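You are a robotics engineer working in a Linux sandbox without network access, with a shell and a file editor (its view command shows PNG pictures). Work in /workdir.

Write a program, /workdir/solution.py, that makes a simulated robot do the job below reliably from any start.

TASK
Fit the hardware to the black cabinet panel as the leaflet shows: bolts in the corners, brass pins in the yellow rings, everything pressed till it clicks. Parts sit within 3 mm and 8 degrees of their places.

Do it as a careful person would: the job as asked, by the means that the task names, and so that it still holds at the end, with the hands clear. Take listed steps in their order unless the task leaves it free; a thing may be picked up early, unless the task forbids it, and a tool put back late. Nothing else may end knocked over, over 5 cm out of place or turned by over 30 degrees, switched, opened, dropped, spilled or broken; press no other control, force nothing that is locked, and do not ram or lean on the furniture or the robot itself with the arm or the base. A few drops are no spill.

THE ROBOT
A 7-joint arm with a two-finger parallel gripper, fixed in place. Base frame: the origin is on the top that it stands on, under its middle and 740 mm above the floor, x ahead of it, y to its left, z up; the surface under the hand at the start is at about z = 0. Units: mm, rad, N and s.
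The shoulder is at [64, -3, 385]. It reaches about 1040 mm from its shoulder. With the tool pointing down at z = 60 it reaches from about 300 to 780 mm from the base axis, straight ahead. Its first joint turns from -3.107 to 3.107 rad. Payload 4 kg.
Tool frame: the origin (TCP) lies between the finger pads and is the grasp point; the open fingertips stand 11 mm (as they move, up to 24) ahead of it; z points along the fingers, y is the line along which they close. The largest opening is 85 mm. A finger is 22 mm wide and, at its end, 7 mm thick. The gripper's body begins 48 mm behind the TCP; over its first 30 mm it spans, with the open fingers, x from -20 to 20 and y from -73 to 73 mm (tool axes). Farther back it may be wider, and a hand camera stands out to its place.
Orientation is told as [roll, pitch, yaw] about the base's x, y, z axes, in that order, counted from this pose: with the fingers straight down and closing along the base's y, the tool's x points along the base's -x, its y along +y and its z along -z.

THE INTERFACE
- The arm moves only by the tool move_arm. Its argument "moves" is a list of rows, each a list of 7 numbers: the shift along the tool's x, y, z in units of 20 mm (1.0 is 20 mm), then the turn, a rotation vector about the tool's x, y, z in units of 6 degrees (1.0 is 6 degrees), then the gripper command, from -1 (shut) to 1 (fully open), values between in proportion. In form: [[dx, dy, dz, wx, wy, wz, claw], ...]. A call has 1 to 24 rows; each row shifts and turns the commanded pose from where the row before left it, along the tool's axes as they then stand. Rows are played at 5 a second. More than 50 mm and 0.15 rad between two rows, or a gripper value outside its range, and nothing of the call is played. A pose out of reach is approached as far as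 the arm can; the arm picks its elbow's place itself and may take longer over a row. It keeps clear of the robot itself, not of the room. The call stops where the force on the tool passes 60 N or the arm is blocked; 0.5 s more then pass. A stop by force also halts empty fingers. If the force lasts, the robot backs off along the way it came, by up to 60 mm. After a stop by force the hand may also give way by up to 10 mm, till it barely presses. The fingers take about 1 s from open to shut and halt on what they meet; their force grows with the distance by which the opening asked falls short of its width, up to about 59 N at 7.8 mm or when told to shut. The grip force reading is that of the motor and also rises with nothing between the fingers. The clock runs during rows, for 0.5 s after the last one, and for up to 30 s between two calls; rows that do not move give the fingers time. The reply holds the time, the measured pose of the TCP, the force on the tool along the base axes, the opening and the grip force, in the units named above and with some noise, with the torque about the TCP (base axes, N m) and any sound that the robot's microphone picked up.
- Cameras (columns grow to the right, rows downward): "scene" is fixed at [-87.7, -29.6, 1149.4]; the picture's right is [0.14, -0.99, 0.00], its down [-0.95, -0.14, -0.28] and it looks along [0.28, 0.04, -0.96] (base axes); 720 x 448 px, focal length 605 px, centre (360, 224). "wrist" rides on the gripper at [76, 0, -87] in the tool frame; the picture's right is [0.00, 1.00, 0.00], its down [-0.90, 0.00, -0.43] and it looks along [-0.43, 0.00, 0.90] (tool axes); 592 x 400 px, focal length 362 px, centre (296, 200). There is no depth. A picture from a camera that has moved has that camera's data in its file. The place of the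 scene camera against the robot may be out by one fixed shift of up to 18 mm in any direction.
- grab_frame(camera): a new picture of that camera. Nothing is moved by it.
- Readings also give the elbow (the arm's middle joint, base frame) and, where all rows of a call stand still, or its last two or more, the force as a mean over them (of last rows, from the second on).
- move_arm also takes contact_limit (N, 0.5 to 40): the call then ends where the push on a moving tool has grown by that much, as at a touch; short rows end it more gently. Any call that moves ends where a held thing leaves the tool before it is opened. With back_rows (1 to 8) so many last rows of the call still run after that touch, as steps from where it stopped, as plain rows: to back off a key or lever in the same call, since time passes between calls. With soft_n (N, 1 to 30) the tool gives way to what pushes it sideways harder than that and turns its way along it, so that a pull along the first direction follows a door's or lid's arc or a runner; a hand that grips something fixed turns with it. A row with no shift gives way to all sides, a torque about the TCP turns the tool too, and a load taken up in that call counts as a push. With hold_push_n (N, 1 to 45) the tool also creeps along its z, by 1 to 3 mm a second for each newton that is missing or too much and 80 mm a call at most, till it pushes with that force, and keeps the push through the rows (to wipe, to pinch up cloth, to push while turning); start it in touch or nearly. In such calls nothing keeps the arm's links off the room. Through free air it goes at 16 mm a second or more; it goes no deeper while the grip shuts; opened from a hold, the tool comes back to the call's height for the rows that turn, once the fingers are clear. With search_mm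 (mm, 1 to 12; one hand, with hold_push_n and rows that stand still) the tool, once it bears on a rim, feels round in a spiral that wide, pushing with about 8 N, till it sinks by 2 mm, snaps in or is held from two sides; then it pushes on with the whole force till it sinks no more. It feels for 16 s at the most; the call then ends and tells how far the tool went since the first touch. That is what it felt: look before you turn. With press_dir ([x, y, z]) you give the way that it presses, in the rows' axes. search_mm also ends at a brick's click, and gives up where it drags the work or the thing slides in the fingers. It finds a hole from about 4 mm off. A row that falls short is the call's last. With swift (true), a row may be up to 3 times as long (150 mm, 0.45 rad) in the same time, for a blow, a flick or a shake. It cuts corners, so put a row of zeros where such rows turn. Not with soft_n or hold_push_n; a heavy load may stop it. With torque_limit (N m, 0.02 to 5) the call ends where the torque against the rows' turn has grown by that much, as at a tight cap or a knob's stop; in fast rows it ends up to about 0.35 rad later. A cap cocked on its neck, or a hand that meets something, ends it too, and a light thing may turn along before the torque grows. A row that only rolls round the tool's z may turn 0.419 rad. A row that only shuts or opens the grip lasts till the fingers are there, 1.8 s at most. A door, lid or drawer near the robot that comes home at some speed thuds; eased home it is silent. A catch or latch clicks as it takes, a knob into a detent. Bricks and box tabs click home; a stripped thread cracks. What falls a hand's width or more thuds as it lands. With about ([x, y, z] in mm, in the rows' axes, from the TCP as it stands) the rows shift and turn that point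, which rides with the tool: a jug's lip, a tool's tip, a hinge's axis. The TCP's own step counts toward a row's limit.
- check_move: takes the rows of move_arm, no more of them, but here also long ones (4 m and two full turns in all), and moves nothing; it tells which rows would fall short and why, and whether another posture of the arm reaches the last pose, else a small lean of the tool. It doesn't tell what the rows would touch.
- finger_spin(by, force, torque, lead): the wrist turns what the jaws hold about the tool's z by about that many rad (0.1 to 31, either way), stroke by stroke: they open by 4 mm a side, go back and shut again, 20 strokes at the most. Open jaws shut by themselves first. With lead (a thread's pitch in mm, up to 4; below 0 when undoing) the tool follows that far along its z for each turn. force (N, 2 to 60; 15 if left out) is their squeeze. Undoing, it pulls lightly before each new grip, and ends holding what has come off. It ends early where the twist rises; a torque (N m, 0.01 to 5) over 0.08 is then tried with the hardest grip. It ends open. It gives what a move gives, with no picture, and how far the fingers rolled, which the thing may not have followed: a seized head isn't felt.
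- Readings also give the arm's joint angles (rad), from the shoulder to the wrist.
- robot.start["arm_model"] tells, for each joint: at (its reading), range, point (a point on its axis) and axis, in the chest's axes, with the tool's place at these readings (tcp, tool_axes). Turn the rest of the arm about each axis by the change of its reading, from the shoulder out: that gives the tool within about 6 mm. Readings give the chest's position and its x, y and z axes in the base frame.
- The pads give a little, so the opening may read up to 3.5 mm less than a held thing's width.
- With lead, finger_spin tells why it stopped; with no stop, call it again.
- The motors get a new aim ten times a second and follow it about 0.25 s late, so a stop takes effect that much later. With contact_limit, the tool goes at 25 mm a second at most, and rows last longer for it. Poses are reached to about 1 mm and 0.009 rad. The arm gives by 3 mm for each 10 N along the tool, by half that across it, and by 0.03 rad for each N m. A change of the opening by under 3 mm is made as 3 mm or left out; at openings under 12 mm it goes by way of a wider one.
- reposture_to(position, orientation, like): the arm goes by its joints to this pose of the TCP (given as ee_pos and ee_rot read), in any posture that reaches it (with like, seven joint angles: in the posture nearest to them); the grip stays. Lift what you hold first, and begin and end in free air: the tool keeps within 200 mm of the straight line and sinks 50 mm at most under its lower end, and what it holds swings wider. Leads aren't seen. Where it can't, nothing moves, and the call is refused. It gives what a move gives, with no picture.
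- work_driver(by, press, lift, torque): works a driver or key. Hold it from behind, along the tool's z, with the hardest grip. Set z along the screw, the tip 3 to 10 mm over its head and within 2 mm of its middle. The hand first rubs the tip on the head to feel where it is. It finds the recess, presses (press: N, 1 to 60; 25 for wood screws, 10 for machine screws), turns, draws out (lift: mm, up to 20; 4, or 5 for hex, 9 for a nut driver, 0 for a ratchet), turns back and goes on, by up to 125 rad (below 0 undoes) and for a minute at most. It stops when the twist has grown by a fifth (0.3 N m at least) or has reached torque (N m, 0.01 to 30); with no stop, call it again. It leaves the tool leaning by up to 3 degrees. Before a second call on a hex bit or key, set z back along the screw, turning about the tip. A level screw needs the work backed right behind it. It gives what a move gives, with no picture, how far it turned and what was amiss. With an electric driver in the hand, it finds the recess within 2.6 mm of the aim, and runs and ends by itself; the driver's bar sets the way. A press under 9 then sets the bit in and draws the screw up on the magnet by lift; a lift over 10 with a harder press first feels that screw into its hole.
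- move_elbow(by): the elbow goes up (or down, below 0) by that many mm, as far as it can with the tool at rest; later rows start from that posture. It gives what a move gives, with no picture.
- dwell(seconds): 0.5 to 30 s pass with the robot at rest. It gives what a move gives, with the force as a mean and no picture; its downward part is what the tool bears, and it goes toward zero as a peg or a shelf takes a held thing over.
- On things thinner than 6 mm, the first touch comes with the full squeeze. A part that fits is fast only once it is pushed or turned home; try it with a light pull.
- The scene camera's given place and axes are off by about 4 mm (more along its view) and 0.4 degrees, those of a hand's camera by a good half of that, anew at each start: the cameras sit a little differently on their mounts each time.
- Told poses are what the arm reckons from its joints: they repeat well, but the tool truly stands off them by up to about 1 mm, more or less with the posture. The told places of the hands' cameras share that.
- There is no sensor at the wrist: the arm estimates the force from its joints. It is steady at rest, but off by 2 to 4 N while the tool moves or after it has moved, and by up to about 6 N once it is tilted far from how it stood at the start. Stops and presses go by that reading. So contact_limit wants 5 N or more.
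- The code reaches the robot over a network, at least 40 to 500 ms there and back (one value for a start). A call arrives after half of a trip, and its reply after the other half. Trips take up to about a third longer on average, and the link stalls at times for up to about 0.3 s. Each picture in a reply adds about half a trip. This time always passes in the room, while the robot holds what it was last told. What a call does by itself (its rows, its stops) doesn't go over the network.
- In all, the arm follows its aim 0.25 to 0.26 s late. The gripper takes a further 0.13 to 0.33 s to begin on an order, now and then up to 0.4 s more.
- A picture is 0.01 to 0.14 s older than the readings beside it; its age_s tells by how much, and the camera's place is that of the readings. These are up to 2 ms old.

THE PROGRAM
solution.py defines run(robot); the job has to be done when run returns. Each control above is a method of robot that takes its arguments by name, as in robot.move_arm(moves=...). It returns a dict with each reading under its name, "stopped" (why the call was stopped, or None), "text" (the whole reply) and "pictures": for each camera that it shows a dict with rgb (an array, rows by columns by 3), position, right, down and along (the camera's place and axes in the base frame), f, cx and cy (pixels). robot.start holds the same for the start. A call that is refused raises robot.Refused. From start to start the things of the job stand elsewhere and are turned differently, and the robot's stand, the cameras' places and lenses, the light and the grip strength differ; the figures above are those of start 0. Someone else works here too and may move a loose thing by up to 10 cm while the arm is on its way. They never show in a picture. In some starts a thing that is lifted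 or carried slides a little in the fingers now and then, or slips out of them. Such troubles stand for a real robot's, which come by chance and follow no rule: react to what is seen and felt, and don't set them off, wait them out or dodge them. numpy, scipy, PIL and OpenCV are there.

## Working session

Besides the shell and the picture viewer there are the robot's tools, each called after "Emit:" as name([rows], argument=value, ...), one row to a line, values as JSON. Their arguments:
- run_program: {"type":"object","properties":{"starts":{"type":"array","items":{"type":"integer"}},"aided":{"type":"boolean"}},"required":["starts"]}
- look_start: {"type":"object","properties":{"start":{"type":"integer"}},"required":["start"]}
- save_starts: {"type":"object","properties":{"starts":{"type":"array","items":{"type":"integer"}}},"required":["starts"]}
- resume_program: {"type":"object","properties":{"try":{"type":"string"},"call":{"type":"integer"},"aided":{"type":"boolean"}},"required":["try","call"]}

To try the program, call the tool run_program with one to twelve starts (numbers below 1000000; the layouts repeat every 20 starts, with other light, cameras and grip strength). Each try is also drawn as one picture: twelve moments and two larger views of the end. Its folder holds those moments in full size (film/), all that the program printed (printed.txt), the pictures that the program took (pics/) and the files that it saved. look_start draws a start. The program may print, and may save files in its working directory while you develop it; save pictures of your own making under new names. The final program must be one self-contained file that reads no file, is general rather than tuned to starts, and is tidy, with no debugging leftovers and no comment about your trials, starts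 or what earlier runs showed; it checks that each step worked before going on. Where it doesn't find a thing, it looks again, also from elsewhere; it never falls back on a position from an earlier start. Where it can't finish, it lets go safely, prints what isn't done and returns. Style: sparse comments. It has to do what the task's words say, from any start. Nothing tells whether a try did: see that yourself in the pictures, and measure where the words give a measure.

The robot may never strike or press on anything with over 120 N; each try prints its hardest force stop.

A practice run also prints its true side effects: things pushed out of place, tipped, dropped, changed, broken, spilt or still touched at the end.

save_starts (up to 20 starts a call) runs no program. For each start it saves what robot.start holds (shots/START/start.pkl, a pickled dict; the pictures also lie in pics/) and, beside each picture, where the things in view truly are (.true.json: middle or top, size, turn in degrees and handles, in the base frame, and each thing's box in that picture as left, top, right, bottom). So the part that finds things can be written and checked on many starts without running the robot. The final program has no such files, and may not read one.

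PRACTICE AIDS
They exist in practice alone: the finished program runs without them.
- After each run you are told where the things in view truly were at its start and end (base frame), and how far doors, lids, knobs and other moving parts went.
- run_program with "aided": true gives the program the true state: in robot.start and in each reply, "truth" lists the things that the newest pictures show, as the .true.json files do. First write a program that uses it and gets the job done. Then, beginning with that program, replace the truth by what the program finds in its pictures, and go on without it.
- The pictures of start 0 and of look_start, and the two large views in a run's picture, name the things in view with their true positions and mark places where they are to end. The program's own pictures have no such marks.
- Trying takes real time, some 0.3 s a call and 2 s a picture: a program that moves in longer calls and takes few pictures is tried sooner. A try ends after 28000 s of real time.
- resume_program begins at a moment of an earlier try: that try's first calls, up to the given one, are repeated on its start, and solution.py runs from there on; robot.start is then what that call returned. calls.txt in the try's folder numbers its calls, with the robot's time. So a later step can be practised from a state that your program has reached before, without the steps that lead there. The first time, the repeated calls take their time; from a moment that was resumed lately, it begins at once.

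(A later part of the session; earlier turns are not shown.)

```bash
cd /workdir && cat src/i_find.py
```

```text
# ---------------------------------------------------------------- finding parts

SURE, CLOSE_ENOUGH, AT_HOME, DOUBTFUL = 0.45, 0.33, 0.28, 0.2


def ramp(x, low, high):
    return np.clip((x - low) / (high - low), 0, 1)


def colour_cast(views):
    """The panel's tint against its green, which is taken for the tint of the light."""
    spots = np.array([(x, y, PANEL) for x in range(-150, 151, 20) for y in range(-60, 41, 20)])
    seen = np.concatenate([sample(view.soft, view.project(spots))[view.sees(spots)] for view in views]) + 4
    return np.median(np.log(seen / seen[:, 1:2]), axis=0).astype(np.float32)


def colours(rgb, cast):
    """How pale, wooden, brassy and teal these pixels look."""
    r, g, b = np.moveaxis(rgb * np.exp(-cast * (1 - (rgb[..., 1:2] / 255) ** 2)), -1, 0)
    lit = ramp(g, 35, 65)
    pale = ramp(np.maximum(r, g) - b, 16 + 0.1 * g, 6 + 0.05 * g) * ramp(g - r, 12 + 0.2 * g, 6 + 0.12 * g) * lit
    wood = ramp(r - b, 12, 26) * ramp(r - g, 2, 10) * ramp(g, 50, 90) * ramp((g - b) / (g + 20), 0.5, 0.38)
    brass = ramp((g - b) / (g + 20), 0.22, 0.4) * ramp(r - g, -4, 6) * ramp(g, 25, 55)
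    teal = ramp(g - r, 12, 30) * ramp(b - r, 5, 20) * ramp(g - b, -15, -3)
    return np.stack([pale, wood, brass, teal], -1).astype(np.float32)


def standing_out(view, size):
    """How much brighter in red or darker in green each pixel is than what lies around it."""
    red, green = view.soft[..., 0], view.soft[..., 1]
    disk = cv2.getStructuringElement(cv2.MORPH_ELLIPSE, (size, size))
    brighter = cv2.morphologyEx(red, cv2.MORPH_TOPHAT, disk) / (red + 20)
    darker = cv2.morphologyEx(green, cv2.MORPH_BLACKHAT, disk) / (green + 20)
    return np.maximum(ramp(brighter, 0.02, 0.1), 0.6 * ramp(darker, 0.03, 0.1))


def furniture_edges(view):
    """The pixel places and normals of the furniture's edges in a view, with a tree of the places."""
    if view.furniture is None:
        _, _, uv, normals, _ = FIXED.edges(np.eye(4), view)
        uv, normals = np.vstack([uv, (0, 0)]), np.vstack([normals, (0, 0)])
        view.furniture = uv, normals, cKDTree(uv)
    return view.furniture


def support(shape, T, views, boxes=()):
    """How well the views show the shape's edges, from 0 to 1; those that the furniture explains count little."""
    screens = box_planes(boxes) if len(boxes) else None
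    offsets = np.arange(-7, 8) / 2
    total, count = 0.0, 1e-6
    for view in views:
        _, _, uv, normal, weight = shape.edges(T, view, screens)
        if len(uv):
            shown = (edge_peaks(view, uv, normal, offsets) * np.exp(-0.5 * (offsets / 0.8) ** 2)).max(axis=1)
            places, normals, tree = furniture_edges(view)
            distance, k = tree.query(uv, 3)
            known = ((distance < 6) & (np.abs(np.sum((places[k] - uv[:, None]) * normals[k], axis=2)) < 2.5)
                     & (np.abs(np.sum(normals[k] * normal[:, None], axis=2)) > 0.93)).any(axis=1)
            total += weight @ np.where(known, np.minimum(shown, 0.35), shown)
            count += weight.sum()
    return total / count


class Relief:
    """Edges and colours of several views, laid on a stack of levels over a patch of the table."""

    CELL, RISE, LEVELS, WAYS = 1.5, 4.0, 14, 6

    def __init__(self, views, cast, low, high):
        self.low = np.asarray(low, float) - 75
        self.size = w, h = tuple(int(n) for n in (np.asarray(high) + 75 - self.low) / self.CELL)
        self.maps = np.zeros((self.WAYS + 4, self.LEVELS, h, w), np.uint8)
        layers = [self.features(view, cast) for view in views]
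        for level in range(self.LEVELS):
            total = np.zeros((h, w, 12), np.float32)
            for view, groups in zip(views, layers):
                K = np.array([[view.f, 0, view.centre[0]], [0, view.f, view.centre[1]], [0, 0, 1]])
                corner = np.append(self.low, (level + 0.5) * self.RISE)
                H = K @ view.C[:3, :3].T @ np.column_stack([EX * self.CELL, EY * self.CELL, corner - view.eye])
                for k, group in enumerate(groups):
                    total[..., 4 * k:4 * k + 4] += cv2.warpPerspective(
                        group, H, (w, h), flags=cv2.INTER_LINEAR | cv2.WARP_INVERSE_MAP)
            self.maps[:, level] = np.moveaxis(255 * total[..., :10] / (total[..., 10:11] + 1e-3), -1, 0)
        x, y = np.meshgrid(np.arange(w), np.arange(h))
        self.places = np.dstack([x, y]) * self.CELL + self.low
        self.inside = ((self.places >= low) & (self.places <= np.asarray(high) - 2)).all(axis=2)
        self.ground = ground(self.places[::2, ::2]).repeat(2, axis=0).repeat(2, axis=1)[:h, :w]

    def features(self, view, cast):
        xx, xy, yy = cv2.split(view.tensor)
        middle = view.on_level(view.centre, BOARD)
        scale = view.f / np.linalg.norm(view.eye - middle)
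        maps = []
        uv, normals, _ = furniture_edges(view)
        for angle in np.arange(self.WAYS) * np.pi / self.WAYS:
            tx, ty = unit(view.project(middle + (np.cos(angle), np.sin(angle), 0)) - view.centre).tolist()
            across = np.maximum(2 * (xx * ty ** 2 - 2 * xy * tx * ty + yy * tx ** 2) - xx - yy, 0)
            new = np.ones_like(xx)
            u, v = np.round(uv[np.abs(normals @ (tx, ty)) < 0.55]).astype(int).T
            new[v, u] = 0.35
            maps.append(across ** 2 / ((xx + yy + 1e-6) * (xx + yy + 0.8)) * cv2.erode(new, np.ones((4, 4))))
        tints = colours(view.soft, cast)
        tints[..., WOOD] *= standing_out(view, int(8 * scale) * 2 + 1)
        if scale > 1.7:
            maps = [cv2.dilate(layer, cv2.getStructuringElement(cv2.MORPH_CROSS, (3, 3))) for layer in maps]
        u, v = np.meshgrid(np.arange(xx.shape[1]), np.arange(xx.shape[0]))
        ray = unit(view.on_level(np.dstack([u, v]), BOARD) - view.eye)
        weight = (view.free * ray[..., 2] ** 8).astype(np.float32)
        stack = np.dstack(maps + [tints, np.ones_like(xx), np.ones_like(xx)]) * weight[..., None]
        return [np.ascontiguousarray(stack[..., k:k + 4]) for k in (0, 4, 8)]

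    def leave_out(self, parts):
        free = self.inside.astype(np.uint8)
        for part in parts:
            for piece in part.kind.shape.pieces:
                outline = np.round((carry(part.T, piece)[:, :2] - self.low) / self.CELL).astype(np.int32)
                cv2.fillConvexPoly(free, cv2.convexHull(outline), 0)
        self.inside = free > 0

    def index(self, channel, points):
        x, y = np.round(points[..., :2] / self.CELL).astype(int).T
        level = np.clip(points[..., 2] // self.RISE, 0, self.LEVELS - 1).astype(int).T
        return (((channel.T * self.LEVELS + level) * self.size[1] + y) * self.size[0] + x).T

    def search(self, kind, lie, most):
        """The likeliest poses of a part that lies in a given way, as pairs of score and pose."""
        T = kind.resting(lie, 0, 0, 0, 0)
        edges, angles, skin = top_view(kind.shape, T)
        period = np.pi if np.allclose(np.abs(lie[2]).max(), 1, atol=1e-3) and kind.twin and (
            kind.round or abs(lie[2, 2]) > 0.9) else 2 * np.pi
        yaws = np.linspace(0, period, int(period * kind.shape.radius / 3.5) + 6, endpoint=False)
        spins = np.array([turn(EZ * yaw) for yaw in yaws]).transpose(0, 2, 1)
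        ways = np.round((angles + yaws[:, None]) * self.WAYS / np.pi).astype(int) % self.WAYS
        flat_maps, found = self.maps.ravel(), []
        reach = np.ones((int(kind.shape.radius / self.CELL) + 1,) * 2, np.uint8)
        for level in (TABLE, BOARD, RACK, PANEL):
            near = cv2.dilate((self.ground == level).astype(np.uint8), reach if level < RACK else None) > 0
            tint = self.maps[self.WAYS + kind.colour, min(int((level + skin[:, 2].mean()) // self.RISE), self.LEVELS - 1)]
            seeds = near & self.inside & (self.ground < level + 16) & (cv2.blur(tint, (4, 4)) > 70)
            seeds[::2, ::2] = seeds[1::2, 1::2] = False
            seeds = np.flatnonzero(seeds)
            best = np.zeros(len(seeds))
            best_yaw = np.zeros(len(seeds))
            for yaw, at_edges, at_skin in zip(yaws, self.index(ways, edges @ spins + EZ * level), self.index(
                    np.array(self.WAYS + kind.colour), skin @ spins + EZ * level)):
                k = np.nonzero(flat_maps[seeds + at_edges[::4, None]].mean(axis=0) > 50)[0]
                score = (flat_maps[seeds[k] + at_edges[:, None]].mean(axis=0) / 255
                         * np.sqrt(flat_maps[seeds[k] + at_skin[:, None]].mean(axis=0) / 255))
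                better = score > best[k]
                best[k[better]], best_yaw[k[better]] = score[better], yaw
            places = self.places.reshape(-1, 2)[seeds]
            for _ in range(most if len(seeds) else 0):
                k = np.argmax(best)
                if best[k] < 0.16:
                    break
                found.append((best[k], kind.resting(lie, *places[k], level, best_yaw[k])))
                best[np.linalg.norm(places - places[k], axis=1) < 0.5 * kind.shape.radius] = 0
        return found


def spread_evenly(weights, count):
    return np.searchsorted(np.cumsum(weights), (np.arange(count) + 0.5) / count * np.sum(weights))


def seen_skin(shape, T, eye, count):
    """Points on the faces that show toward the eye."""
    ray = unit(carry(inv(T), eye) - shape.skin)
    weight = shape.skin_areas * np.maximum(np.sum(shape.skin_normals * ray, axis=1), 0)
    weight *= 0.2 + np.maximum(shape.skin_normals @ T[2, :3], 0) ** 2
    k = np.nonzero(weight > 1e-6)[0]
    k = k[~hidden(shape.skin[k], carry(inv(T), eye), shape.planes, shape.starts)]
    return carry(T, shape.skin[k[spread_evenly(weight[k], count)]])


def top_view(shape, T):
    """Edge points with their directions and face points of a shape as seen from above."""
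    eye = np.array([0.0, 0.0, 2000.0])
    k, weight = shape.showing(carry(inv(T), eye))
    runs = shape.runs[k] @ T[:3, :3].T
    pick = spread_evenly(weight * np.linalg.norm(runs[:, :2], axis=1), 48)
    return carry(T, shape.points[k[pick]]), heading(runs[pick].T), seen_skin(shape, T, eye, 16)


def in_sight(points, view, screens):
    return view.sees(points) & ~hidden(points, view.eye, *box_planes(screens), slack=0.7)


def colour_match(kind, T, views, cast, screens):
    """How much of the part's face has its colour; a dowel also has to look the same along its length."""
    inside, ripple = [], []
    for view in views:
        points = seen_skin(kind.shape, T, view.eye, 30)
        inside.extend(colours(sample(view.soft, view.project(points)), cast)[in_sight(points, view, screens), kind.colour])
        if kind.colour == WOOD:
            facing = unit(carry(inv(T), view.eye) * (1, 1, 0)) * 3.9
            uv = view.project(carry(T, facing + np.outer(np.arange(0 if abs(T[2, 2]) > 0.5 else -8, 16, 1.5), EZ)))
            ripple.extend(np.abs(np.diff(np.log(sample(view.soft[..., 1], uv) + 10)))[view.shows(uv)[1:]])
    return float(np.mean(inside or [0]) * ramp(np.percentile(ripple or [0], 65), 0.1, 0.04))


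def lift_of(kind, T):
    """How far the part is from resting on the furniture: above it, or sunk into it if below 0."""
    points = carry(T, kind.shape.points[::3])
    near = FURNITURE[(np.abs(FURNITURE[:, :2, 3] - T[:2, 3]) < FURNITURE[:, 3, :2] + 100).all(axis=1)]
    out = np.abs(points[:, None] - near[:, :3, 3]) - near[:, 3, :3]
    return float(out.max(axis=2).min())


def nearest_rest(kind, T, within):
    """The pose of the part lying on level ground that is close to T, or None."""
    up, middle = T[2, :3], carry(T, kind.shape.middle)
    options = []
    for lie in kind.lies:
        for flip in (1, -1) if kind.twin else (1,):
            rest = lie[2] * (flip, flip, 1)
            if kind.round:
                rest = np.append(unit(up[:2] + 1e-9) * np.hypot(*rest[:2]), rest[2])
            options.append(rest)
    rest = max(options, key=lambda rest: rest @ up)
    if rest @ up < np.cos(within):
        return None
    R = T[:3, :3] @ turn(np.cross(rest, up) / np.sinc(np.arccos(min(rest @ up, 1)) / np.pi))
    low = middle[2] + ((kind.shape.corners - kind.shape.middle) @ R[2]).min()
    level = min((TABLE, BOARD, RACK, PANEL), key=lambda z: abs(z - low))
    T = kind.resting(R, *middle[:2], level, 0)
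    return T if abs(level - low) < 5 and abs(lift_of(kind, T)) < 1 else None


def examine(kind, guess, views, cast, others=(), reach=3.0):
    """The part as the views show it near a guess, with a score from 0 to 1."""
    screens = nearby(np.concatenate([FURNITURE, np.reshape(others, (-1, 4, 4))]), guess[:3, 3], kind.shape.radius + 50)
    level = stiffness((4, 4, 0.15), (0.006, 0.006, 0.3))
    T = fit(kind.shape, guess, views, stiffness(4, 0.25), screens, reach)
    score = support(kind.shape, T, views, screens) * (1 - 0.4 * ramp(abs(lift_of(kind, T)), 1.5, 6))
    for start in (T, guess) if kind.round else (T,):
        rest = nearest_rest(kind, start, 25 * DEG if kind.round else 6 * DEG)
        if rest is not None:
            rest = fit(kind.shape, rest, views, level, screens, reach if start is guess else 1.0)
            resting = support(kind.shape, rest, views, screens)
            if resting > score * (0.85 if kind.round else 0.95) and abs(lift_of(kind, rest)) < 1.5:
                T, score = rest, resting
    if T[2, 2] < -0.5 or (kind.round and abs(T[2, 2]) > 0.5):
        score *= 0.8
    return Part(kind, T, score * np.sqrt(colour_match(kind, T, views, cast, screens)))


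def best_views(views, point, count=3):
    around = point + CORNERS[::2] * 12
    seeing = [view for view in views if view.sees(around).mean() > 0.6]
    return sorted(seeing, key=lambda view: np.linalg.norm((view.eye - point) * (2, 2, 1)))[:count]


def overlap(part, others):
    """Whether the part takes up the room of another."""
    return any(np.linalg.norm(part.middle - other.middle) < part.kind.shape.radius + other.kind.shape.radius
               and clearance(part.boxes, other.boxes) < -2.5 for other in others)


def at_home(kind, home, views, cast):
    views = best_views(views, carry(home, kind.shape.middle))
    if not views:
        return Part(kind, home)
    screens = nearby(FURNITURE, home[:3, 3], kind.shape.radius + 50)
    T = fit(kind.shape, home, views, stiffness((1, 1, 0.5), 0.03), screens, 1.5)
    colour = colour_match(kind, T, views, cast, screens)
    return Part(kind, T, support(kind.shape, T, views, screens) * np.sqrt(colour))


def polish(part, views, cast, others=(), tries=14):
    """The best fit near a part, also with the part turned end for end or tipped another way."""
    kind, dice = part.kind, np.random.default_rng(0)
    for n in range(tries + 6):
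        middle, R = part.middle, part.T[:3, :3]
        if n < 6:
            R = (turn(EZ * np.pi), turn(R[:, 1] * np.pi))[n % 2] @ R
            middle = middle + R[:, 2] * (0, 4, -4)[n // 2]
        else:
            R, middle = turn(dice.normal(0, 0.2, 3)) @ R, middle + dice.normal(0, 1.5, 3)
        rival = examine(kind, pose(middle - R @ kind.shape.middle, R), views, cast, others)
        if rival.score > part.score + 0.005:
            part = rival
    return part


def discover(views, cast, low, high, wanted, known, refuted=()):
    """The likeliest parts on a patch of the table, up to a wanted count of each kind, beside the known ones."""
    found, relief = [], None

    def short(kind):
        return wanted.get(kind, 0) - sum(part.kind is kind for part in found)

    def new(part):
        return not overlap(part, known + found) and not any(
            other.kind is part.kind and np.linalg.norm(other.middle - part.middle) < 10 for other in refuted)

    def accept(candidates, least):
        for part in sorted(candidates, key=lambda part: -part.score):
            if part.score > least and short(part.kind) > 0 and new(part):
                found.append(part)

    kinds = sorted(wanted, key=lambda kind: -kind.shape.radius)
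    accept([at_home(kind, home, views, cast) for kind in kinds for home in kind.homes
            if (home[:2, 3] > low).all() and (home[:2, 3] < high).all()], AT_HOME)
    candidates = []
    for unusual in (False, True):
        for kind in (kind for kind in kinds if short(kind) > 0):
            relief = relief or Relief(views, cast, low, high)
            relief.leave_out(known + found)
            guesses = [guess for lie in (kind.all_lies if unusual else kind.lies) for guess in relief.search(kind, lie, 30)]
            guesses = [(T, best_views(views, carry(T, kind.shape.middle))) for _, T in varied(kind, guesses, 50)]
            rough = [(examine(kind, T, seeing, cast), seeing) for T, seeing in guesses if seeing]
            fine = []
            for part, seeing in sorted(rough, key=lambda pair: -pair[0].score):
                if part.score > 0.12 and len(fine) < short(kind) + 2 and new(part) and not overlap(part, fine):
                    fine.append(polish(part, seeing, cast))
            candidates += fine
            accept(candidates, SURE)
    accept(candidates, DOUBTFUL)
    return found


def varied(kind, guesses, count):
    """The best guesses, with no more than a few on one spot."""
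    kept, middles = [], np.zeros((0, 3))
    for score, T in sorted(guesses, key=lambda guess: -guess[0]):
        middle = carry(T, kind.shape.middle)
        if np.sum(np.linalg.norm(middles - middle, axis=1) < kind.shape.radius) < 8 and len(kept) < count:
            kept.append((score, T))
            middles = np.vstack([middles, middle])
    return kept
```

```bash
cd /workdir && cat src/k_grasp.py
```

```text
# ---------------------------------------------------------------- choosing grasps

class Hold:
    """Two opposite faces of a part, given by the axis across them and the spans of the box between them."""

    def __init__(self, axis, *spans):
        low, high = np.array(spans, float).T
        self.axis, self.width, self.middle = axis, (high - low) @ axis, axis * (low + high) / 2
        sizes = (high - low) * (1 - axis)
        counts = (sizes / (0.5 if np.sort(sizes)[1] < 5 else 1.5)).astype(int) + 1
        self.points = np.array(list(itertools.product(*map(np.linspace, low, high, counts)))) * (1 - axis)


HOLDS = {
    "dowel": [Hold(EX, (-3.9, 3.9), (0, 0), (-10.8, 16.8))],
    "bolt": [Hold(EX, (-3.9, 3.9), (0, 0), (1.6, 25.7))],
    "pin": [Hold(EX, (-3.9, 3.9), (0, 0), (1.3, 13))],
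    "clip": [Hold(axis, (-14, 14), (-7, 7), (0, 16.2)) for axis in (EY, EX)],
    "plate": [Hold(axis, (-6, 6), (-20, 20), (0, 9)) for axis in (EX, EY)],
    "hinge": [Hold(EX, (-9, 9), (-23.4, 25.8), (4, 18))],
    "hinge cover": [Hold(axis, (-8.7, 8.7), (-16.8, 16.8), (18, 26.4)) for axis in (EX, EY)],
    "hanger": [Hold(axis, (-18, 18), (-26, 26), (0, 16.5)) for axis in (EX, EY)],
    "hanger cover": [Hold(axis, (-20.8, 20.8), (-28.8, 28.8), (1, 20.5)) for axis in (EX, EY)],
}
# Holds that only do for moving a part to a better spot.
ROUGH_HOLDS = {
    "dowel": [Hold(EZ, (-2, 2), (-2, 2), (-12, 18))],
    "bolt": [Hold(EX, (-4.9, 4.9), (0, 0), (-8, 25)), Hold(EZ, (-2, 2), (-2, 2), (-10, 34.6))],
    "pin": [Hold(EX, (-4.9, 4.9), (0, 0), (-1, 11)), Hold(EZ, (-1.5, 1.5), (-1.5, 1.5), (-9, 14))],
    "clip": [Hold(EZ, (-10, 10), (-2, 2), (-9, 16.2))],
    "plate": [Hold(EX, (-25.2, 25.2), (-4, 4), (0, 3.8)), Hold(EZ, (-4, 4), (-20, 20), (0, 10.5))],
    "hinge": [Hold(EZ, (-5, 5), (-13, 13), (4, 22)), Hold(EX, (-8.5, 8.5), (-50, -23), (6, 13))],
    "hinge cover": [Hold(EZ, (-8, 8), (-16, 16), (18, 26.8))],
    "hanger": [Hold(EZ, (-16, 16), (-10, 10), (0, 18.5))],
    "hanger cover": [Hold(EZ, (-20, 20), (-28, 28), (1, 21))],
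}
STARTED = {"dowel": 5.0, "pin": 3.0}


class Grasp:
    """A way to take a part at T: the tool's pose as it comes, its pose G in the part's frame once it holds."""

    def __init__(self, cost, T, tool, G, width, opening):
        self.cost, self.T, self.tool, self.G, self.width, self.opening = cost, T, tool, G, width, opening
        self.entry = None


def same_poses(kind, T):
    """The poses that look like T and lend themselves to a grasp across the part's x axis."""
    if not kind.round:
        return [T]
    poses = []
    for end in (1, -1) if kind.twin else (1,):
        z, middle = T[:3, 2] * end, carry(T, kind.shape.middle)
        level = heading(z) + np.pi / 2 if abs(z[2]) < 0.999 else 0.0
        for yaw in level + np.arange(12) * np.pi / 12:
            x = np.array([np.cos(yaw), np.sin(yaw), 0])
            if abs(x @ z) < 0.2 and (z[2] > -0.7 or not kind.twin) and (abs(z[2]) > 0.9 or yaw == level):
                R = np.column_stack([unit(x - z * (x @ z)), unit(np.cross(z, x)), z])
                poses.append(pose(middle - R @ kind.shape.middle, R))
    return poses


def pad_places(hold, R):
    """Places of the tool with these axes in a part's frame, and how poorly each holds the part."""
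    across, along = hold.points @ R[:, 0], hold.points @ R[:, 2]
    a, b = (grid.ravel() for grid in np.meshgrid(
        across.mean() + np.arange(-21, 21.1, 1.5), np.arange(along.min() + 2.5, along.max() + 4, 0.5)))
    touch = (np.abs(across - a[:, None]) < 10.5) & (b[:, None] - along > 0.5) & (b[:, None] - along < 28)
    count = touch.sum(axis=1) + 1e-9
    centre = touch @ hold.points / count[:, None]
    spread = np.sqrt(np.maximum(touch @ np.sum(hold.points ** 2, axis=1) / count - np.sum(centre ** 2, axis=1), 1e-3))
    depth = np.max(np.where(touch, b[:, None] - along, 0), axis=1)
    cost = (5 / spread + 2 / (depth + 0.1) + np.linalg.norm(centre[:, :2], axis=1) / 8
            + np.abs(centre @ R[:, 0] - a) / 40)
    return hold.middle + np.outer(a, R[:, 0]) + np.outer(b - tip_reach(hold.width), R[:, 2]), cost


def pinches(T, hold, rest):
    """Tool axes, places and costs in a part's frame that suit it at T and keep off the panel with it at rest."""
    ups = np.array([T[2, :3], rest[2, :3]])
    if np.abs(ups @ hold.axis).max() > 0.62:
        return
    down = -unit(ups[1] - hold.axis * (ups[1] @ hold.axis))
    for pitch, side in itertools.product(np.arange(-70, 71, 10) * DEG, (1, -1)):
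        z = turn(hold.axis * pitch) @ down
        R = np.column_stack([np.cross(side * hold.axis, z), side * hold.axis, z])
        leans = np.arccos(np.clip(-ups @ z, -1, 1))
        if leans.max() > 73 * DEG or leans.sum() > np.arccos(np.clip(ups[0] @ ups[1], -1, 1)) + 85 * DEG:
            continue
        places, cost = pad_places(hold, R)
        heights = places @ ups[1] - PANEL
        keep = ((heights + lowest(rest @ pose(R=R), finger_boxes(hold.width)) > 0.7) & (cost < 7)
                & (heights + lowest(rest @ pose(R=R), body_boxes(hold.width + 9)) > 6))
        if keep.any():
            yield R, places[keep], cost[keep] + leans @ (0.4, 1)


def grasps(kind, T, obstacles, rest, rough=False):
    """The ways to take a part at T, best first; rough ones may twist it square as the fingers shut."""
    found = []
    obstacles = nearby(obstacles, T[:3, 3], 450)
    for T, hold in itertools.product(same_poses(kind, T), HOLDS[kind.name] + ROUGH_HOLDS[kind.name] * rough):
        boxes = kind.shape.boxes
        jutting = boxes[boxes[:, 3, :3] @ hold.axis + np.abs((boxes[:, :3, 3] - hold.middle) @ hold.axis)
                        > hold.width / 2 + 0.15]
        skews = (0,) if not rough else (0, 10, -10) if hold.width > 20 else (0, 12, -12, 24, -24, 34, -34)
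        tips, body = finger_boxes(hold.width), body_boxes(hold.width + 9)
        for (R, places, cost), skew in itertools.product(pinches(T, hold, rest), skews):
            G = pose(places.mean(axis=0), R)
            shifts = places - G[:3, 3]
            centre = pose(carry(T, hold.middle + hold.points.mean(axis=0)))
            squared = centre @ flat(0, 0, 0, skew * DEG) @ inv(centre) @ T
            tool, moves = squared @ G, shifts @ squared[:3, :3].T
            spare = clearances(placed(tool, body), obstacles, moves, 20)
            cost = cost + abs(skew) / 15 + np.where(spare > 5, 3 / np.maximum(spare, 5), np.inf)
            cost[clearances(placed(G, tips), jutting, shifts, 3) < 0.8] = np.inf
            best = None
            for extra, penalty in ((9, 0), (5, 0.5), (14, 0.5), (20, 0.7))[:4 if skew else 2]:
                if cost.min() + penalty >= (best.cost if best else np.inf):
                    break
                spread = placed(tool, finger_boxes(hold.width + extra))
                spare = np.minimum(clearances(np.concatenate([placed(tool, tips), spread]), obstacles, moves, 3),
                                   clearances(spread, placed(T, boxes if skew else jutting), moves, 3))
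                total = cost + penalty + np.where(spare > 0.7, 0.5 / np.maximum(spare, 0.7), np.inf)
                k = np.argmin(total)
                if total[k] < (best.cost if best else np.inf):
                    best = Grasp(total[k], T, shifted(tool, moves[k]), shifted(G, shifts[k]), hold.width, hold.width + extra)
            if best:
                found.append(best)
    return sorted(found, key=lambda grasp: grasp.cost)


def cheapest(options, count):
    return sorted((option for option in options if np.isfinite(option[0])), key=lambda option: option[0])[:count]


class Planner:
    """Finds grasps that the arm can reach both where a part lies and where it has to go."""

    def __init__(self, kin, obstacles, failed=()):
        self.kin, self.obstacles, self.failed = kin, obstacles, failed

    def pose_cost(self, tool, opening):
        strain = self.kin.strain(tool)
        if not np.isfinite(strain):
            return np.inf
        body = clearance(placed(tool, body_boxes(opening)), self.obstacles, 20)
        if body < 5 or clearance(placed(tool, finger_boxes(opening)), self.obstacles, 3) < 0.4:
            return np.inf
        return 1.5 * strain + 3 / body

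    def free(self, tool, shift, boxes, least=0.4):
        """Whether the tool with these boxes can make a straight move."""
        moves = np.outer(np.linspace(0.15, 1, 7), shift)
        return (np.isfinite(self.kin.strain(shifted(tool, shift)))
                and clearances(placed(tool, boxes), self.obstacles, moves, 3).min() > least)

    def way_out(self, tool, opening, length=30):
        """A straight way for the open hand to or from a pose, or None."""
        for way in (-tool[:3, 2], unit(EZ - tool[:3, 2]), EZ):
            if way[2] > 0.55 and self.free(tool, way * length, hand_boxes(opening)):
                return way * length
        return None

    def way_round(self, tool, boxes):
        """The level shift that takes the hand and its load out from under whatever overhangs them."""
        for length, angle in itertools.product((0, 30, 55, 85), np.arange(12) * np.pi / 6):
            shift = turn(EZ * angle) @ EX * length
            column = shift + np.outer(np.arange(0, 121, 10), EZ)
            if (clearances(placed(tool, boxes), self.obstacles, column[2:], 9).min() > 5
                    and (not length or self.free(tool, shift, boxes, 2))):
                return shift
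        return np.zeros(3)

    def pick_cost(self, grasp):
        strain = self.kin.strain(grasp.tool)
        if np.isfinite(strain) and self.free(grasp.tool, EZ * 25, hand_boxes(grasp.width)):
            grasp.entry = self.way_out(grasp.tool, grasp.opening)
        repeats = sum(shift < 5 and angle < 0.12 for shift, angle in (apart(grasp.tool, T) for T in self.failed))
        return np.inf if grasp.entry is None else grasp.cost + 1.5 * strain + 2 * repeats

    def seat_cost(self, kind, tool, width):
        return (self.pose_cost(shifted(tool, EZ * STARTED.get(kind.name, 1)), width + 7)
                + 0.5 * self.kin.strain(shifted(tool, EZ * 40)))

    def seat(self, kind, place, G, width):
        """The cost and the pose of the easiest way round to put a part, held so, on its place."""
        count = 24 if kind.round else 2 if kind.twin else 1
        seats = [place @ flat(0, 0, 0, k * 2 * np.pi / count) for k in range(count)]
        costs = [self.seat_cost(kind, T @ G, width) for T in seats]
        return min(costs), seats[int(np.argmin(costs))]

    def direct(self, kind, T, place):
        """The cost and the grasp for taking a part straight to its place; no grasp if there is none."""
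        best = np.inf, None
        for grasp in grasps(kind, T, self.obstacles, shifted(place, EZ * STARTED.get(kind.name, 0))):
            if grasp.cost < best[0]:
                cost = self.pick_cost(grasp)
                cost += self.seat(kind, place, grasp.G, grasp.width)[0] if cost < best[0] else 0
                best = min(best, (cost, grasp), key=lambda option: option[0])
        return best

    def staged(self, kind, T, place):
        """The cost, the grasp and the pose on the panel from which a part is easier to fit."""
        for rough in (False, True):
            rests = [kind.resting(lie, 0, 0, PANEL, 0) for lie in (kind.lies + [T[:3, :3]] * (rough and not kind.round))]
            best = cheapest([option for rest in rests for option in self.stagings(kind, T, place, rest, rough)], 1)
            if best:
                return best[0]
        return np.inf, None, None

    def spots(self, kind, rest):
        """The shifts and turns that take a part at rest to free room on the panel."""
        for x, y, yaw in itertools.product((0, -70, 70), (-15, 20), np.arange(12) * np.pi / 6):
            spot = flat(x, y, 0, yaw)
            if clearance(placed(shifted(spot @ rest, EZ * 30), kind.shape.boxes), self.obstacles) > 20:
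                yield spot

    def parking(self, kind, tool, held):
        """A pose on the panel in which the held part can be laid down as it is, or None."""
        rest = kind.resting((tool @ held)[:3, :3], 0, 0, PANEL, 0)
        sunk = max(0.0, PANEL + 1 - lowest(rest @ inv(held), hand_boxes(20)))
        best = cheapest([(self.pose_cost(shifted(spot @ rest @ inv(held), EZ * (sunk + 5)), 20), spot @ rest)
                         for spot in self.spots(kind, rest)], 1)
        return best[0][1] if best else None

    def stagings(self, kind, T, place, rest, rough):
        firsts = cheapest([(self.pick_cost(grasp), grasp) for grasp in grasps(kind, T, self.obstacles, rest, rough)[:40]], 4)
        if not firsts:
            return
        seconds = grasps(kind, rest, FLOORS, shifted(place, EZ * STARTED.get(kind.name, 0)))[:16]
        seconds = cheapest([(grasp.cost + self.seat(kind, place, grasp.G, grasp.width)[0], grasp) for grasp in seconds], 3)
        for spot in self.spots(kind, rest):
            then = min([cost + self.pose_cost(spot @ grasp.tool, grasp.opening) for cost, grasp in seconds]
                       + [11 - 2 * rest[2, 2]])
            for cost, grasp in firsts:
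                yield then + 0.3 * (cost + self.pose_cost(spot @ rest @ grasp.G, grasp.width + 7)), grasp, spot @ rest
```

```bash
cd /workdir && cat src/l_work.py src/m_job.py dev/common.py dev/lib.py dev/ov.py
```

```text
# ---------------------------------------------------------------- handling

# How far over its seat a part is when it first can touch, and when it has surely gone in.
DEPTHS = {"dowel": (12, 9.7), "bolt": (10, 7.5), "pin": (9, 6.8), "clip": (9, 6.5), "plate": (10, 7.5), "hinge": (7, 6),
          "hinge cover": (4.5, 5), "hanger": (10, 7.5), "hanger cover": (17.5, 5)}


def slack(view, point):
    """How far the holes near a point show off their places; the arm's reckoning is out by that much."""
    found, places = find_holes(view, 2)
    weight = 1 / (1 + (np.linalg.norm(HOLE_TOPS[found] - point, axis=1) / 50) ** 4)
    return weight @ (view.on_level(places, PANEL) - HOLE_TOPS[found]) / (weight.sum() + 0.2)


class Hand:
    """Takes parts, sets them down, puts them in and presses on them."""

    def __init__(self, bench):
        self.bench, self.arm = bench, bench.arm
        self.part = self.held = None
        self.failed = []

    def planner(self, part):
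        return Planner(self.arm.kin, self.bench.obstacles(part), self.failed)

    @property
    def load(self):
        return placed(self.held, self.part.kind.shape.boxes)

    def pick(self, part, grasp):
        arm, shape = self.arm, part.kind.shape
        self.failed.append(grasp.tool)
        arm.opening = grasp.opening
        arm.travel(shifted(grasp.tool, grasp.entry), self.bench.obstacles())
        view, screens = arm.look(), nearby(FURNITURE, part.middle, 100)
        T = fit(shape, grasp.T, [view], stiffness((1.2, 1.2, 0.4), (0.01, 0.01, 0.04)), screens, 2.0)
        seen = support(shape, T, [view], screens)
        log('pick',part.kind.name,'w %.0f/%.0f lean %.0f cost %.1f'%(grasp.width,grasp.opening,lean_of(grasp.tool),grasp.cost),'seen %.2f of %.2f'%(seen,part.score),'moved',carry(T,shape.middle)-carry(grasp.T,shape.middle),'%.1f deg'%(apart(T,grasp.T)[1]/DEG),view.name)
        keep(view,[(shape,grasp.T),(shape,T)],carry(T,shape.middle))
        if seen < 0.25 or apart(T, grasp.T)[0] > 3:
            raise Trouble("the part has moved")
        tool = T @ inv(grasp.T) @ grasp.tool
        if not (arm.line(shifted(tool, grasp.entry * 0.3), contact_limit=14) and arm.glide(tool, contact_limit=14)
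                and apart(arm.T, tool)[0] < 2.2):
            sh(arm,'met')
            arm.line(shifted(arm.T, grasp.entry))
            raise Trouble("the fingers met something")
        offset = carry(inv(tool), arm.T[:3, 3]) * (1, 0, 1)
        self.part, self.held = part, shifted(inv(grasp.G), -offset)
        arm.take(grasp.width)
        sh(arm,'gripped')
        if not arm.line(shifted(arm.aim, EZ * 25), 9):
            raise Trouble("the part did not come up")
        self.failed.pop()

    def look_in_hand(self):
        """Corrects how the part sits in the fingers, between which it may have slid; gives the view."""
        arm, shape = self.arm, self.part.kind.shape
        view, guess, axes = arm.look(), arm.T @ self.held, arm.T[:3, :3]
        pads = arm.T @ pose(EZ * (tip_reach(arm.gap) - 5))
        trust = stiffness((0.8, 0.15, 0.8), (0.004, 0.03, 0.004), axes)
        fits = [fit(shape, guess, [view], trust, (), 2.5)]
        for x, z, pitch in itertools.product((0, 4, -4), (0, 4, -4, 8), (0, 0.15, -0.15, 0.35, -0.35)):
            slid = pads @ pose((x, 0, z), turn(EY * pitch)) @ inv(pads) @ guess
            fits.append(fit(shape, slid, [view], trust / 2, (), 2.5))
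        scores = np.array([support(shape, T, [view]) for T in fits])
        k = np.argmax(scores * [1 - min(0.2, apart(T, fits[0])[0] / 15 + apart(T, fits[0])[1]) - 0.04 * (T is not fits[0])
                                for T in fits])
        T = fits[k]
        log('inhand','%.2f>%.2f k%d %.2f'%(support(shape,guess,[view]),scores[0],k,scores.max()),(T[:3,3]-guess[:3,3])@axes,turn_of(T[:3,:3]@guess[:3,:3].T)@axes/DEG,view.name)
        keep(view,[(shape,guess),(shape,T)],carry(T,shape.middle))
        self.held = inv(arm.T) @ T
        return view

    def let_go(self):
        arm, part = self.arm, self.part
        part.T = arm.T @ self.held
        arm.line(arm.T)
        self.part = None
        arm.release()
        way = self.planner(part).way_out(arm.T, arm.opening)
        arm.line(shifted(arm.aim, EZ * 30 if way is None else way))

    def put_down(self, rest):
        arm = self.arm
        arm.travel(shifted(rest, EZ * 20) @ inv(self.held), self.bench.obstacles(self.part), self.load)
        self.look_in_hand()
        tool = rest @ inv(self.held)
        if np.isinf(self.planner(self.part).pose_cost(shifted(tool, EZ * 3), arm.gap + 7)):
            tool = arm.T
        bottom = min(lowest(tool, hand_boxes(arm.gap)), carry(tool @ self.held, self.part.kind.shape.corners)[:, 2].min())
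        arm.line(shifted(tool, EZ * (PANEL + 4 - bottom)))
        self.push(tool[2, 3] + PANEL - 0.5 - bottom, 5, (arm.T, arm.force[2]))
        self.let_go()

    def set_down_here(self):
        """Lowers the held part till it touches, and lets go."""
        arm = self.arm
        drop = lowest(arm.T, np.concatenate([hand_boxes(arm.gap), self.load])) - ground(arm.T[:3, 3])
        arm.line(shifted(arm.T, -EZ * max(drop, 0.1)), 10, contact_limit=7)
        self.let_go()

    def push(self, floor, force, free, step=2.5):
        """Presses straight down till a click, a force or a height of the tool; free is a reading just before it touched."""
        arm, (start, idle), clicks = self.arm, free, self.arm.clicks
        while arm.clicks == clicks and arm.T[2, 3] > floor + 0.4 and arm.force[2] - idle < force:
            drift = 0.7 * (start[:3, 3] - arm.T[:3, 3]) * (1, 1, 0)
            down = np.clip(min((force - arm.force[2] + idle) / 3, arm.T[2, 3] - floor), 1, step)
            going = arm.line(shifted(arm.aim, drift - EZ * down))
            log('    push h %.1f'%(arm.T[2,3]-floor),'aim %.1f'%(arm.aim[2,3]-floor),'F',np.round(arm.force-idle*EZ),'xy',(arm.T-start)[:2,3],'gap',arm.gap)
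            if not going or arm.aim[2, 3] < floor - force / 2:
                break

    def hover(self, place):
        """Brings the held part just over its place; gives the tool's pose with the part seated."""
        arm, kind, planner = self.arm, self.part.kind, self.planner(self.part)
        over, seat = EZ * (DEPTHS[kind.name][0] + 14), None
        for _ in range(3):
            if seat is None or np.isinf(planner.seat_cost(kind, seat @ inv(self.held), arm.gap)):
                cost, seat = planner.seat(kind, place, inv(self.held), arm.gap)
                if np.isinf(cost):
                    break
            tool = shifted(seat, over) @ inv(self.held)
            detour = planner.way_round(tool, np.concatenate([hand_boxes(arm.gap), self.load]))
            if apart(arm.T, tool)[0] < 12 and apart(arm.T, tool)[1] < 0.2:
                detour = np.zeros(3)
            arm.travel(shifted(tool, detour), planner.obstacles, self.load)
            if detour.any():
                arm.line(tool, contact_limit=14)
            off = slack(self.look_in_hand(), place[:3, 3])
            log('slack',off,'detour',detour)
            shift, angle = apart(tool @ self.held, shifted(seat, over))
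            if shift < 3 and angle < 0.08 and np.isfinite(planner.seat_cost(kind, seat @ inv(self.held), arm.gap)):
                return shifted(seat, off) @ inv(self.held)
        raise Trouble("the part sits badly in the fingers")

    def insert(self, place):
        """Puts the held part into its place and lets go of it; true if it clicked."""
        arm, kind = self.arm, self.part.kind
        touch, entered = DEPTHS[kind.name]
        clicks = arm.clicks
        for attempt in range(3):
            tool = self.hover(place)
            for height in (touch + 8, touch + 4, touch + 1.5):
                arm.glide(shifted(tool, EZ * height))
                log('   glide',arm.T[:3,3]-tool[:3,3],'%.3f'%apart(arm.T,tool)[1],np.round(arm.force))
            lift = max(0, PANEL + 0.5 - lowest(tool, finger_boxes(arm.gap)))
            steep = kind.round and tool[2, 2] > -np.cos(25 * DEG) and abs(self.held[2, 2]) < np.cos(25 * DEG)
            log('floor lift %.1f'%lift,'lean %.0f'%lean_of(tool))
            idle = arm.force[2]
            self.push(tool[2, 3] + max(lift - 0.5, entered - 1.5), 13, (tool, idle), 1.5)
            if attempt and arm.T[2, 3] > tool[2, 3] + entered:
                self.feel_for_hole(tool[2, 3] + touch + 1)
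            if arm.T[2, 3] < tool[2, 3] + entered or arm.clicks > clicks:
                if arm.clicks == clicks:
                    self.push(tool[2, 3] + lift - 0.5, 14 if steep else 36, (arm.T, idle), 1.5)
                self.let_go()
                return arm.clicks > clicks
            log('blocked at %.1f'%(arm.T[2,3]-tool[2,3]))
            arm.line(shifted(tool, EZ * (touch + 14)))
            if kind.name == "hanger cover" and attempt != 1:
                self.held = self.held @ flat(0, 0, 0, np.pi)
        raise Trouble("the part does not go in")

    def feel_for_hole(self, height):
        arm = self.arm
        arm.line(shifted(arm.T, EZ * (height - arm.T[2, 3])))
        arm.play([arm.aim] * 3, hold_push_n=10, search_mm=3, press_dir=(-arm.aim[2, :3]).tolist())
        sh(arm,'felt')
        arm.aim = arm.T

    def press(self, part, place):
        """Presses the part home with the tips of the shut fingers; true at a click."""
        arm, planner = self.arm, self.planner(part)
        top = carry(place, EZ * part.kind.shape.corners[:, 2].max())
        leans = np.array([0, 6, -6, 12, -12, 18, -18, 27, -27, 36]) * DEG
        options = []
        for yaw, lean in itertools.product(np.arange(24) * np.pi / 12, leans):
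            R = tool_axes(yaw, lean)
            tool = pose(top - R @ (-10.5 * np.sign(lean), 0, tip_reach(0)), R)
            cost = abs(lean) * 6 + planner.pose_cost(tool, 0) + arm.kin.strain(shifted(tool, EZ * 40))
            if np.isfinite(cost):
                options.append((cost + 0.1 * np.abs(arm.kin.solve(tool) - arm.q).max(), tool))
        if not options:
            raise Trouble("the part can't be pressed")
        tool = cheapest(options, 1)[0][1]
        arm.opening = 0.0
        height = max(part.T[2, 3] - place[2, 3], 2) + 4
        arm.travel(shifted(tool, EZ * (height + 20)), self.bench.obstacles())
        arm.grip(0)
        for over in (6, 0):
            arm.glide(shifted(tool, EZ * (height + over)))
        log('press lean %.0f'%lean_of(tool),arm.T[:3,3]-tool[:3,3])
        clicks = arm.clicks
        self.push(tool[2, 3] - 1.5, 50, (arm.T, arm.force[2]))
        arm.line(shifted(tool, EZ * 35))
        return arm.clicks > clicks


# ---------------------------------------------------------------- the job

RESTS_ON = {"hinge": "plate", "hinge cover": "hinge", "hanger cover": "hanger"}


class Job:
    def __init__(self, arm):
        self.arm, self.bench = arm, Bench(arm)
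        self.hand = Hand(self.bench)
        self.done = {}

    def plan(self, part, place):
        """The cost, the grasp, and the pose to lay the part down in first, if any."""
        planner = self.hand.planner(part)
        cost, grasp = planner.direct(part.kind, part.T, place)
        staged = planner.staged(part.kind, part.T, place) if cost > 4.5 else (np.inf, None, None)
        on_panel = (np.abs(part.middle[:2]) < (200, 130)).all()
        log('plan',part.kind.name,part.middle,'%.1f %.1f'%(cost,staged[0]))
        return staged if staged[0] + (2.0 if on_panel else 0.3) < cost else (cost, grasp, None)

    def choose(self, kind, place):
        self.bench.search_for(kind)
        loose = self.bench.loose(kind)
        if not loose:
            raise Trouble("it was not found")
        return min(loose, key=lambda part: self.plan(part, place)[0]) if len(loose) > 1 else loose[0]

    def is_in(self, part, place):
        bench = self.bench
        if bench.stands_at(part, place, [self.arm.look()]):
            return True
        views = bench.close_views(carry(place, part.kind.shape.middle), 150 + part.kind.shape.radius)
        return bool(views) and bench.stands_at(part, place, views)

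    def advance(self, part, place):
        """Takes a part one step toward its place; true once it has clicked in there."""
        hand = self.hand
        if not self.bench.locate(part):
            raise Trouble("the part is not where it was")
        _, grasp, rest = self.plan(part, place)
        if grasp is None:
            raise Trouble("there is no way to take it")
        hand.pick(part, grasp)
        if rest is not None:
            hand.put_down(rest)
            return False
        clicked = hand.insert(place)
        if not self.is_in(part, place) and not clicked:
            return False
        return clicked or hand.press(part, place)

    def recover(self):
        """Leaves the hand empty, open and clear after a mishap."""
        arm, hand = self.arm, self.hand
        if arm.holding:
            rest = hand.planner(hand.part).parking(hand.part.kind, arm.T, hand.held)
            try:
                if rest is not None:
                    hand.put_down(rest)
            except Trouble:
                pass
        if arm.holding:
            hand.set_down_here()
        if hand.part:
            hand.part.T, hand.part = arm.T @ hand.held, None
            arm.release()
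        arm.line(arm.raised(arm.T, hand_boxes(arm.gap), 80))

    def install(self, kind, place):
        part = None
        for _ in range(14):
            try:
                if part not in self.bench.loose(kind):
                    part = self.choose(kind, place)
                if self.advance(part, place):
                    part.T, part.fitted = place @ flat(0, 0, 0, heading((inv(place) @ part.T)[:, 0])), True
                    return part
            except Trouble as trouble:
                print(f"{kind.name}: {trouble}")
                log('TROUBLE',trouble)
                if not self.bench.loose(kind) and part is None:
                    return None
                self.recover()
                part = None
        return None

    def work(self):
        self.bench.search(SURVEY)
        log('missing',[k.name for k in self.bench.missing()])
        for kind in KINDS:
            for n, place in enumerate(kind.places):
                if kind.name not in RESTS_ON or self.done.get((RESTS_ON[kind.name], n)):
                    log('=====',kind.name,place[:2,3],self.arm.reply['time'])
                    self.done[kind.name, n] = self.install(kind, place)


def run(robot):
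    arm = Arm(robot)
    job = Job(arm)
    job.work()
    arm.opening = 85.0
    arm.line(arm.raised(arm.T, hand_boxes(85), 150))
    left = [f"{kind.name} {n + 1}" for kind in KINDS for n in range(len(kind.places)) if not job.done.get((kind.name, n))]
    print("Not done: " + ", ".join(left) if left else "All parts are fitted.")


import pickle,time,os
np.set_printoptions(suppress=True,precision=1,linewidth=160,floatmode='fixed')
def extra(o):
    return [l for l in o['text'].split('\n') if l.split(':')[0] not in ('mean force','time','ee_pos','ee_rot','force','ft_torque','finger_gap','grip_force','joint angles','elbow','chest position','chest axes',"joints allow a turn about the tool's z of",'stops so far')]
LOG=open('log.txt','w')
def log(*a): print(*a,file=LOG,flush=True)
def sh(a,tag):
    o=a.reply
    log(tag,o['time'],np.round(a.T[:3,3],1),'err',np.round(a.T[:3,3]-a.aim[:3,3],1),round(apart(a.T,a.aim)[1],3),'F',np.round(a.force,1),'gap',o['finger_gap'],o['grip_force'],o['stopped'] or '',extra(o) or '')
COUNT=[0]; TAG=['c']
def _look(a):
    o=a.robot.grab_frame(camera='wrist'); o.update(T=a.T,gap=a.gap,q=a.q,frame=a.frame,mount=a.mount)
    name=f'{TAG[0]}{COUNT[0]:03d}'; COUNT[0]+=1
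    pickle.dump(o,open(f'{name}.pkl','wb'))
    v=View(o['pictures']['wrist'],a.gap).settle(a.frame,a.mount); v.name=name; v.truth=o.get('truth'); v.frame=a.frame; return v
Arm.look=_look
def keep(view,items,centre):
    pickle.dump(([(next(n for n,x in SHAPES.items() if x is s),T) for s,T in items],centre),open(view.name+'.ov','wb'))
_read=Arm.read
def _r(a,reply):
    _read(a,reply)
    if 'text' in reply and COUNT[0] and extra(reply): log('   !',reply['time'],np.round(a.T[:3,3],1),np.round(a.force),[e[:150] for e in extra(reply)])
    return reply
Arm.read=_r
_rep=Arm.reposture
def _p(a,T):
    log('   reposture',np.round(a.q,1),a.kin.solve(T)); _rep(a,T)
Arm.reposture=_p
NAMES={'wooden dowel':'dowel','connecting bolt':'bolt','brass shelf pin':'pin','back panel clip':'clip','cross plate':'plate','door hinge':'hinge','hinge cover':'hinge cover','wall hanger':'hanger','hanger cover':'hanger cover'}
def truth_near(view,kind,point):
    T=[(carry(inv(view.frame),t['centre']),t['tilt'],t['yaw']-heading(view.frame[:,0])/DEG) for t in view.truth or [] if NAMES.get(t['name'])==kind.name]
    return min(T,key=lambda t:np.linalg.norm(t[0]-point),default=None)
_loc=Bench.locate
def _l(b,part):
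    m,s,n=part.middle,part.score,COUNT[0]; r=_loc(b,part)
    log('locate',part.kind.name,m,'%.2f'%s,'->',r,part.middle,'%.2f'%part.score,'tilt %.0f'%(np.arccos(part.T[2,2])/DEG),'views',n,COUNT[0]-1); return r
Bench.locate=_l
def lean_of(T): return np.arccos(np.clip(-T[2,2],-1,1))/DEG*(1 if T[2,0]>-0.01 else -1)
def truth_off(view,kind,place):
    p=carry(place,kind.shape.middle); t=truth_near(view,kind,p)
    return t and '%s tilt %d yaw %d'%(t[0]-p,t[1],t[2])
import glob,sys,os,pickle,time
sys.path.insert(0,'/workdir/dev')
from pk import *
for _f in sorted(glob.glob('/workdir/src/[a-z]_*.py')): exec(compile(open(_f).read(),_f,'exec'))
np.set_printoptions(suppress=True,precision=2,linewidth=160)
def view_of(f):
    p=load(f); v=View(p,p['o'].get('gap',85));
    if "frame" in p["o"]: v.settle(p["o"]["frame"],p["o"]["mount"])
    v.o=p['o']; v.name=os.path.basename(f)[:-4]; return v
def show(img,out='/tmp/a.png',sc=1):
    img=np.clip(img,0,255).astype(np.uint8)
    if sc!=1: img=cv2.resize(img,None,fx=sc,fy=sc,interpolation=cv2.INTER_CUBIC)
    Image.fromarray(img).save(out)
def overlay(v,items,centre,half=60,sc=3,boxes=(),dots=True):
    c=np.round(v.project(centre)).astype(int); M=np.array([[sc,0,-(c[0]-half)*sc+(sc-1)/2],[0,sc,-(c[1]-half)*sc+(sc-1)/2]],float)
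    im=cv2.warpAffine(v.rgb,M,(int(2*half*sc),int(2*half*sc)),flags=cv2.INTER_CUBIC)
    im=bright(np.clip(im,0,255)).copy(); cols=[(255,0,0),(0,0,255),(255,0,255),(0,200,0)]
    for k,(shape,T) in enumerate(items):
        _,p,uv,n,w=shape.edges(T,v,box_planes(boxes) if len(boxes) else None)
        for q in uv@M[:,:2].T+M[:,2]: cv2.circle(im,tuple(np.round(q*8).astype(int).tolist()),6,cols[k%4],-1,cv2.LINE_AA,3)
    return im
from lib import *
# usage: ov.py RUN cols scale half name...
d=glob.glob('/workdir/runs/'+sys.argv[1])[-1]; cols,sc,half=int(sys.argv[2]),float(sys.argv[3]),int(sys.argv[4]); I=[];N=[]
for n in sys.argv[5:]:
    v=view_of(f'{d}/{n.rstrip("-")}.pkl')
    if os.path.exists(f'{d}/{n.rstrip("-")}.ov') and half:
        items,c=pickle.load(open(f'{d}/{n.rstrip("-")}.ov','rb')); I.append(overlay(v,[] if n.endswith('-') else [(SHAPES[s],T) for s,T in items],c,half,sc))
    else: I.append(cv2.resize(bright(v.rgb),None,fx=2*half*sc/400 if half else sc,fy=2*half*sc/400 if half else sc,interpolation=cv2.INTER_AREA))
    N.append(n)
sheet(I,cols,'/tmp/a.png',N)
```

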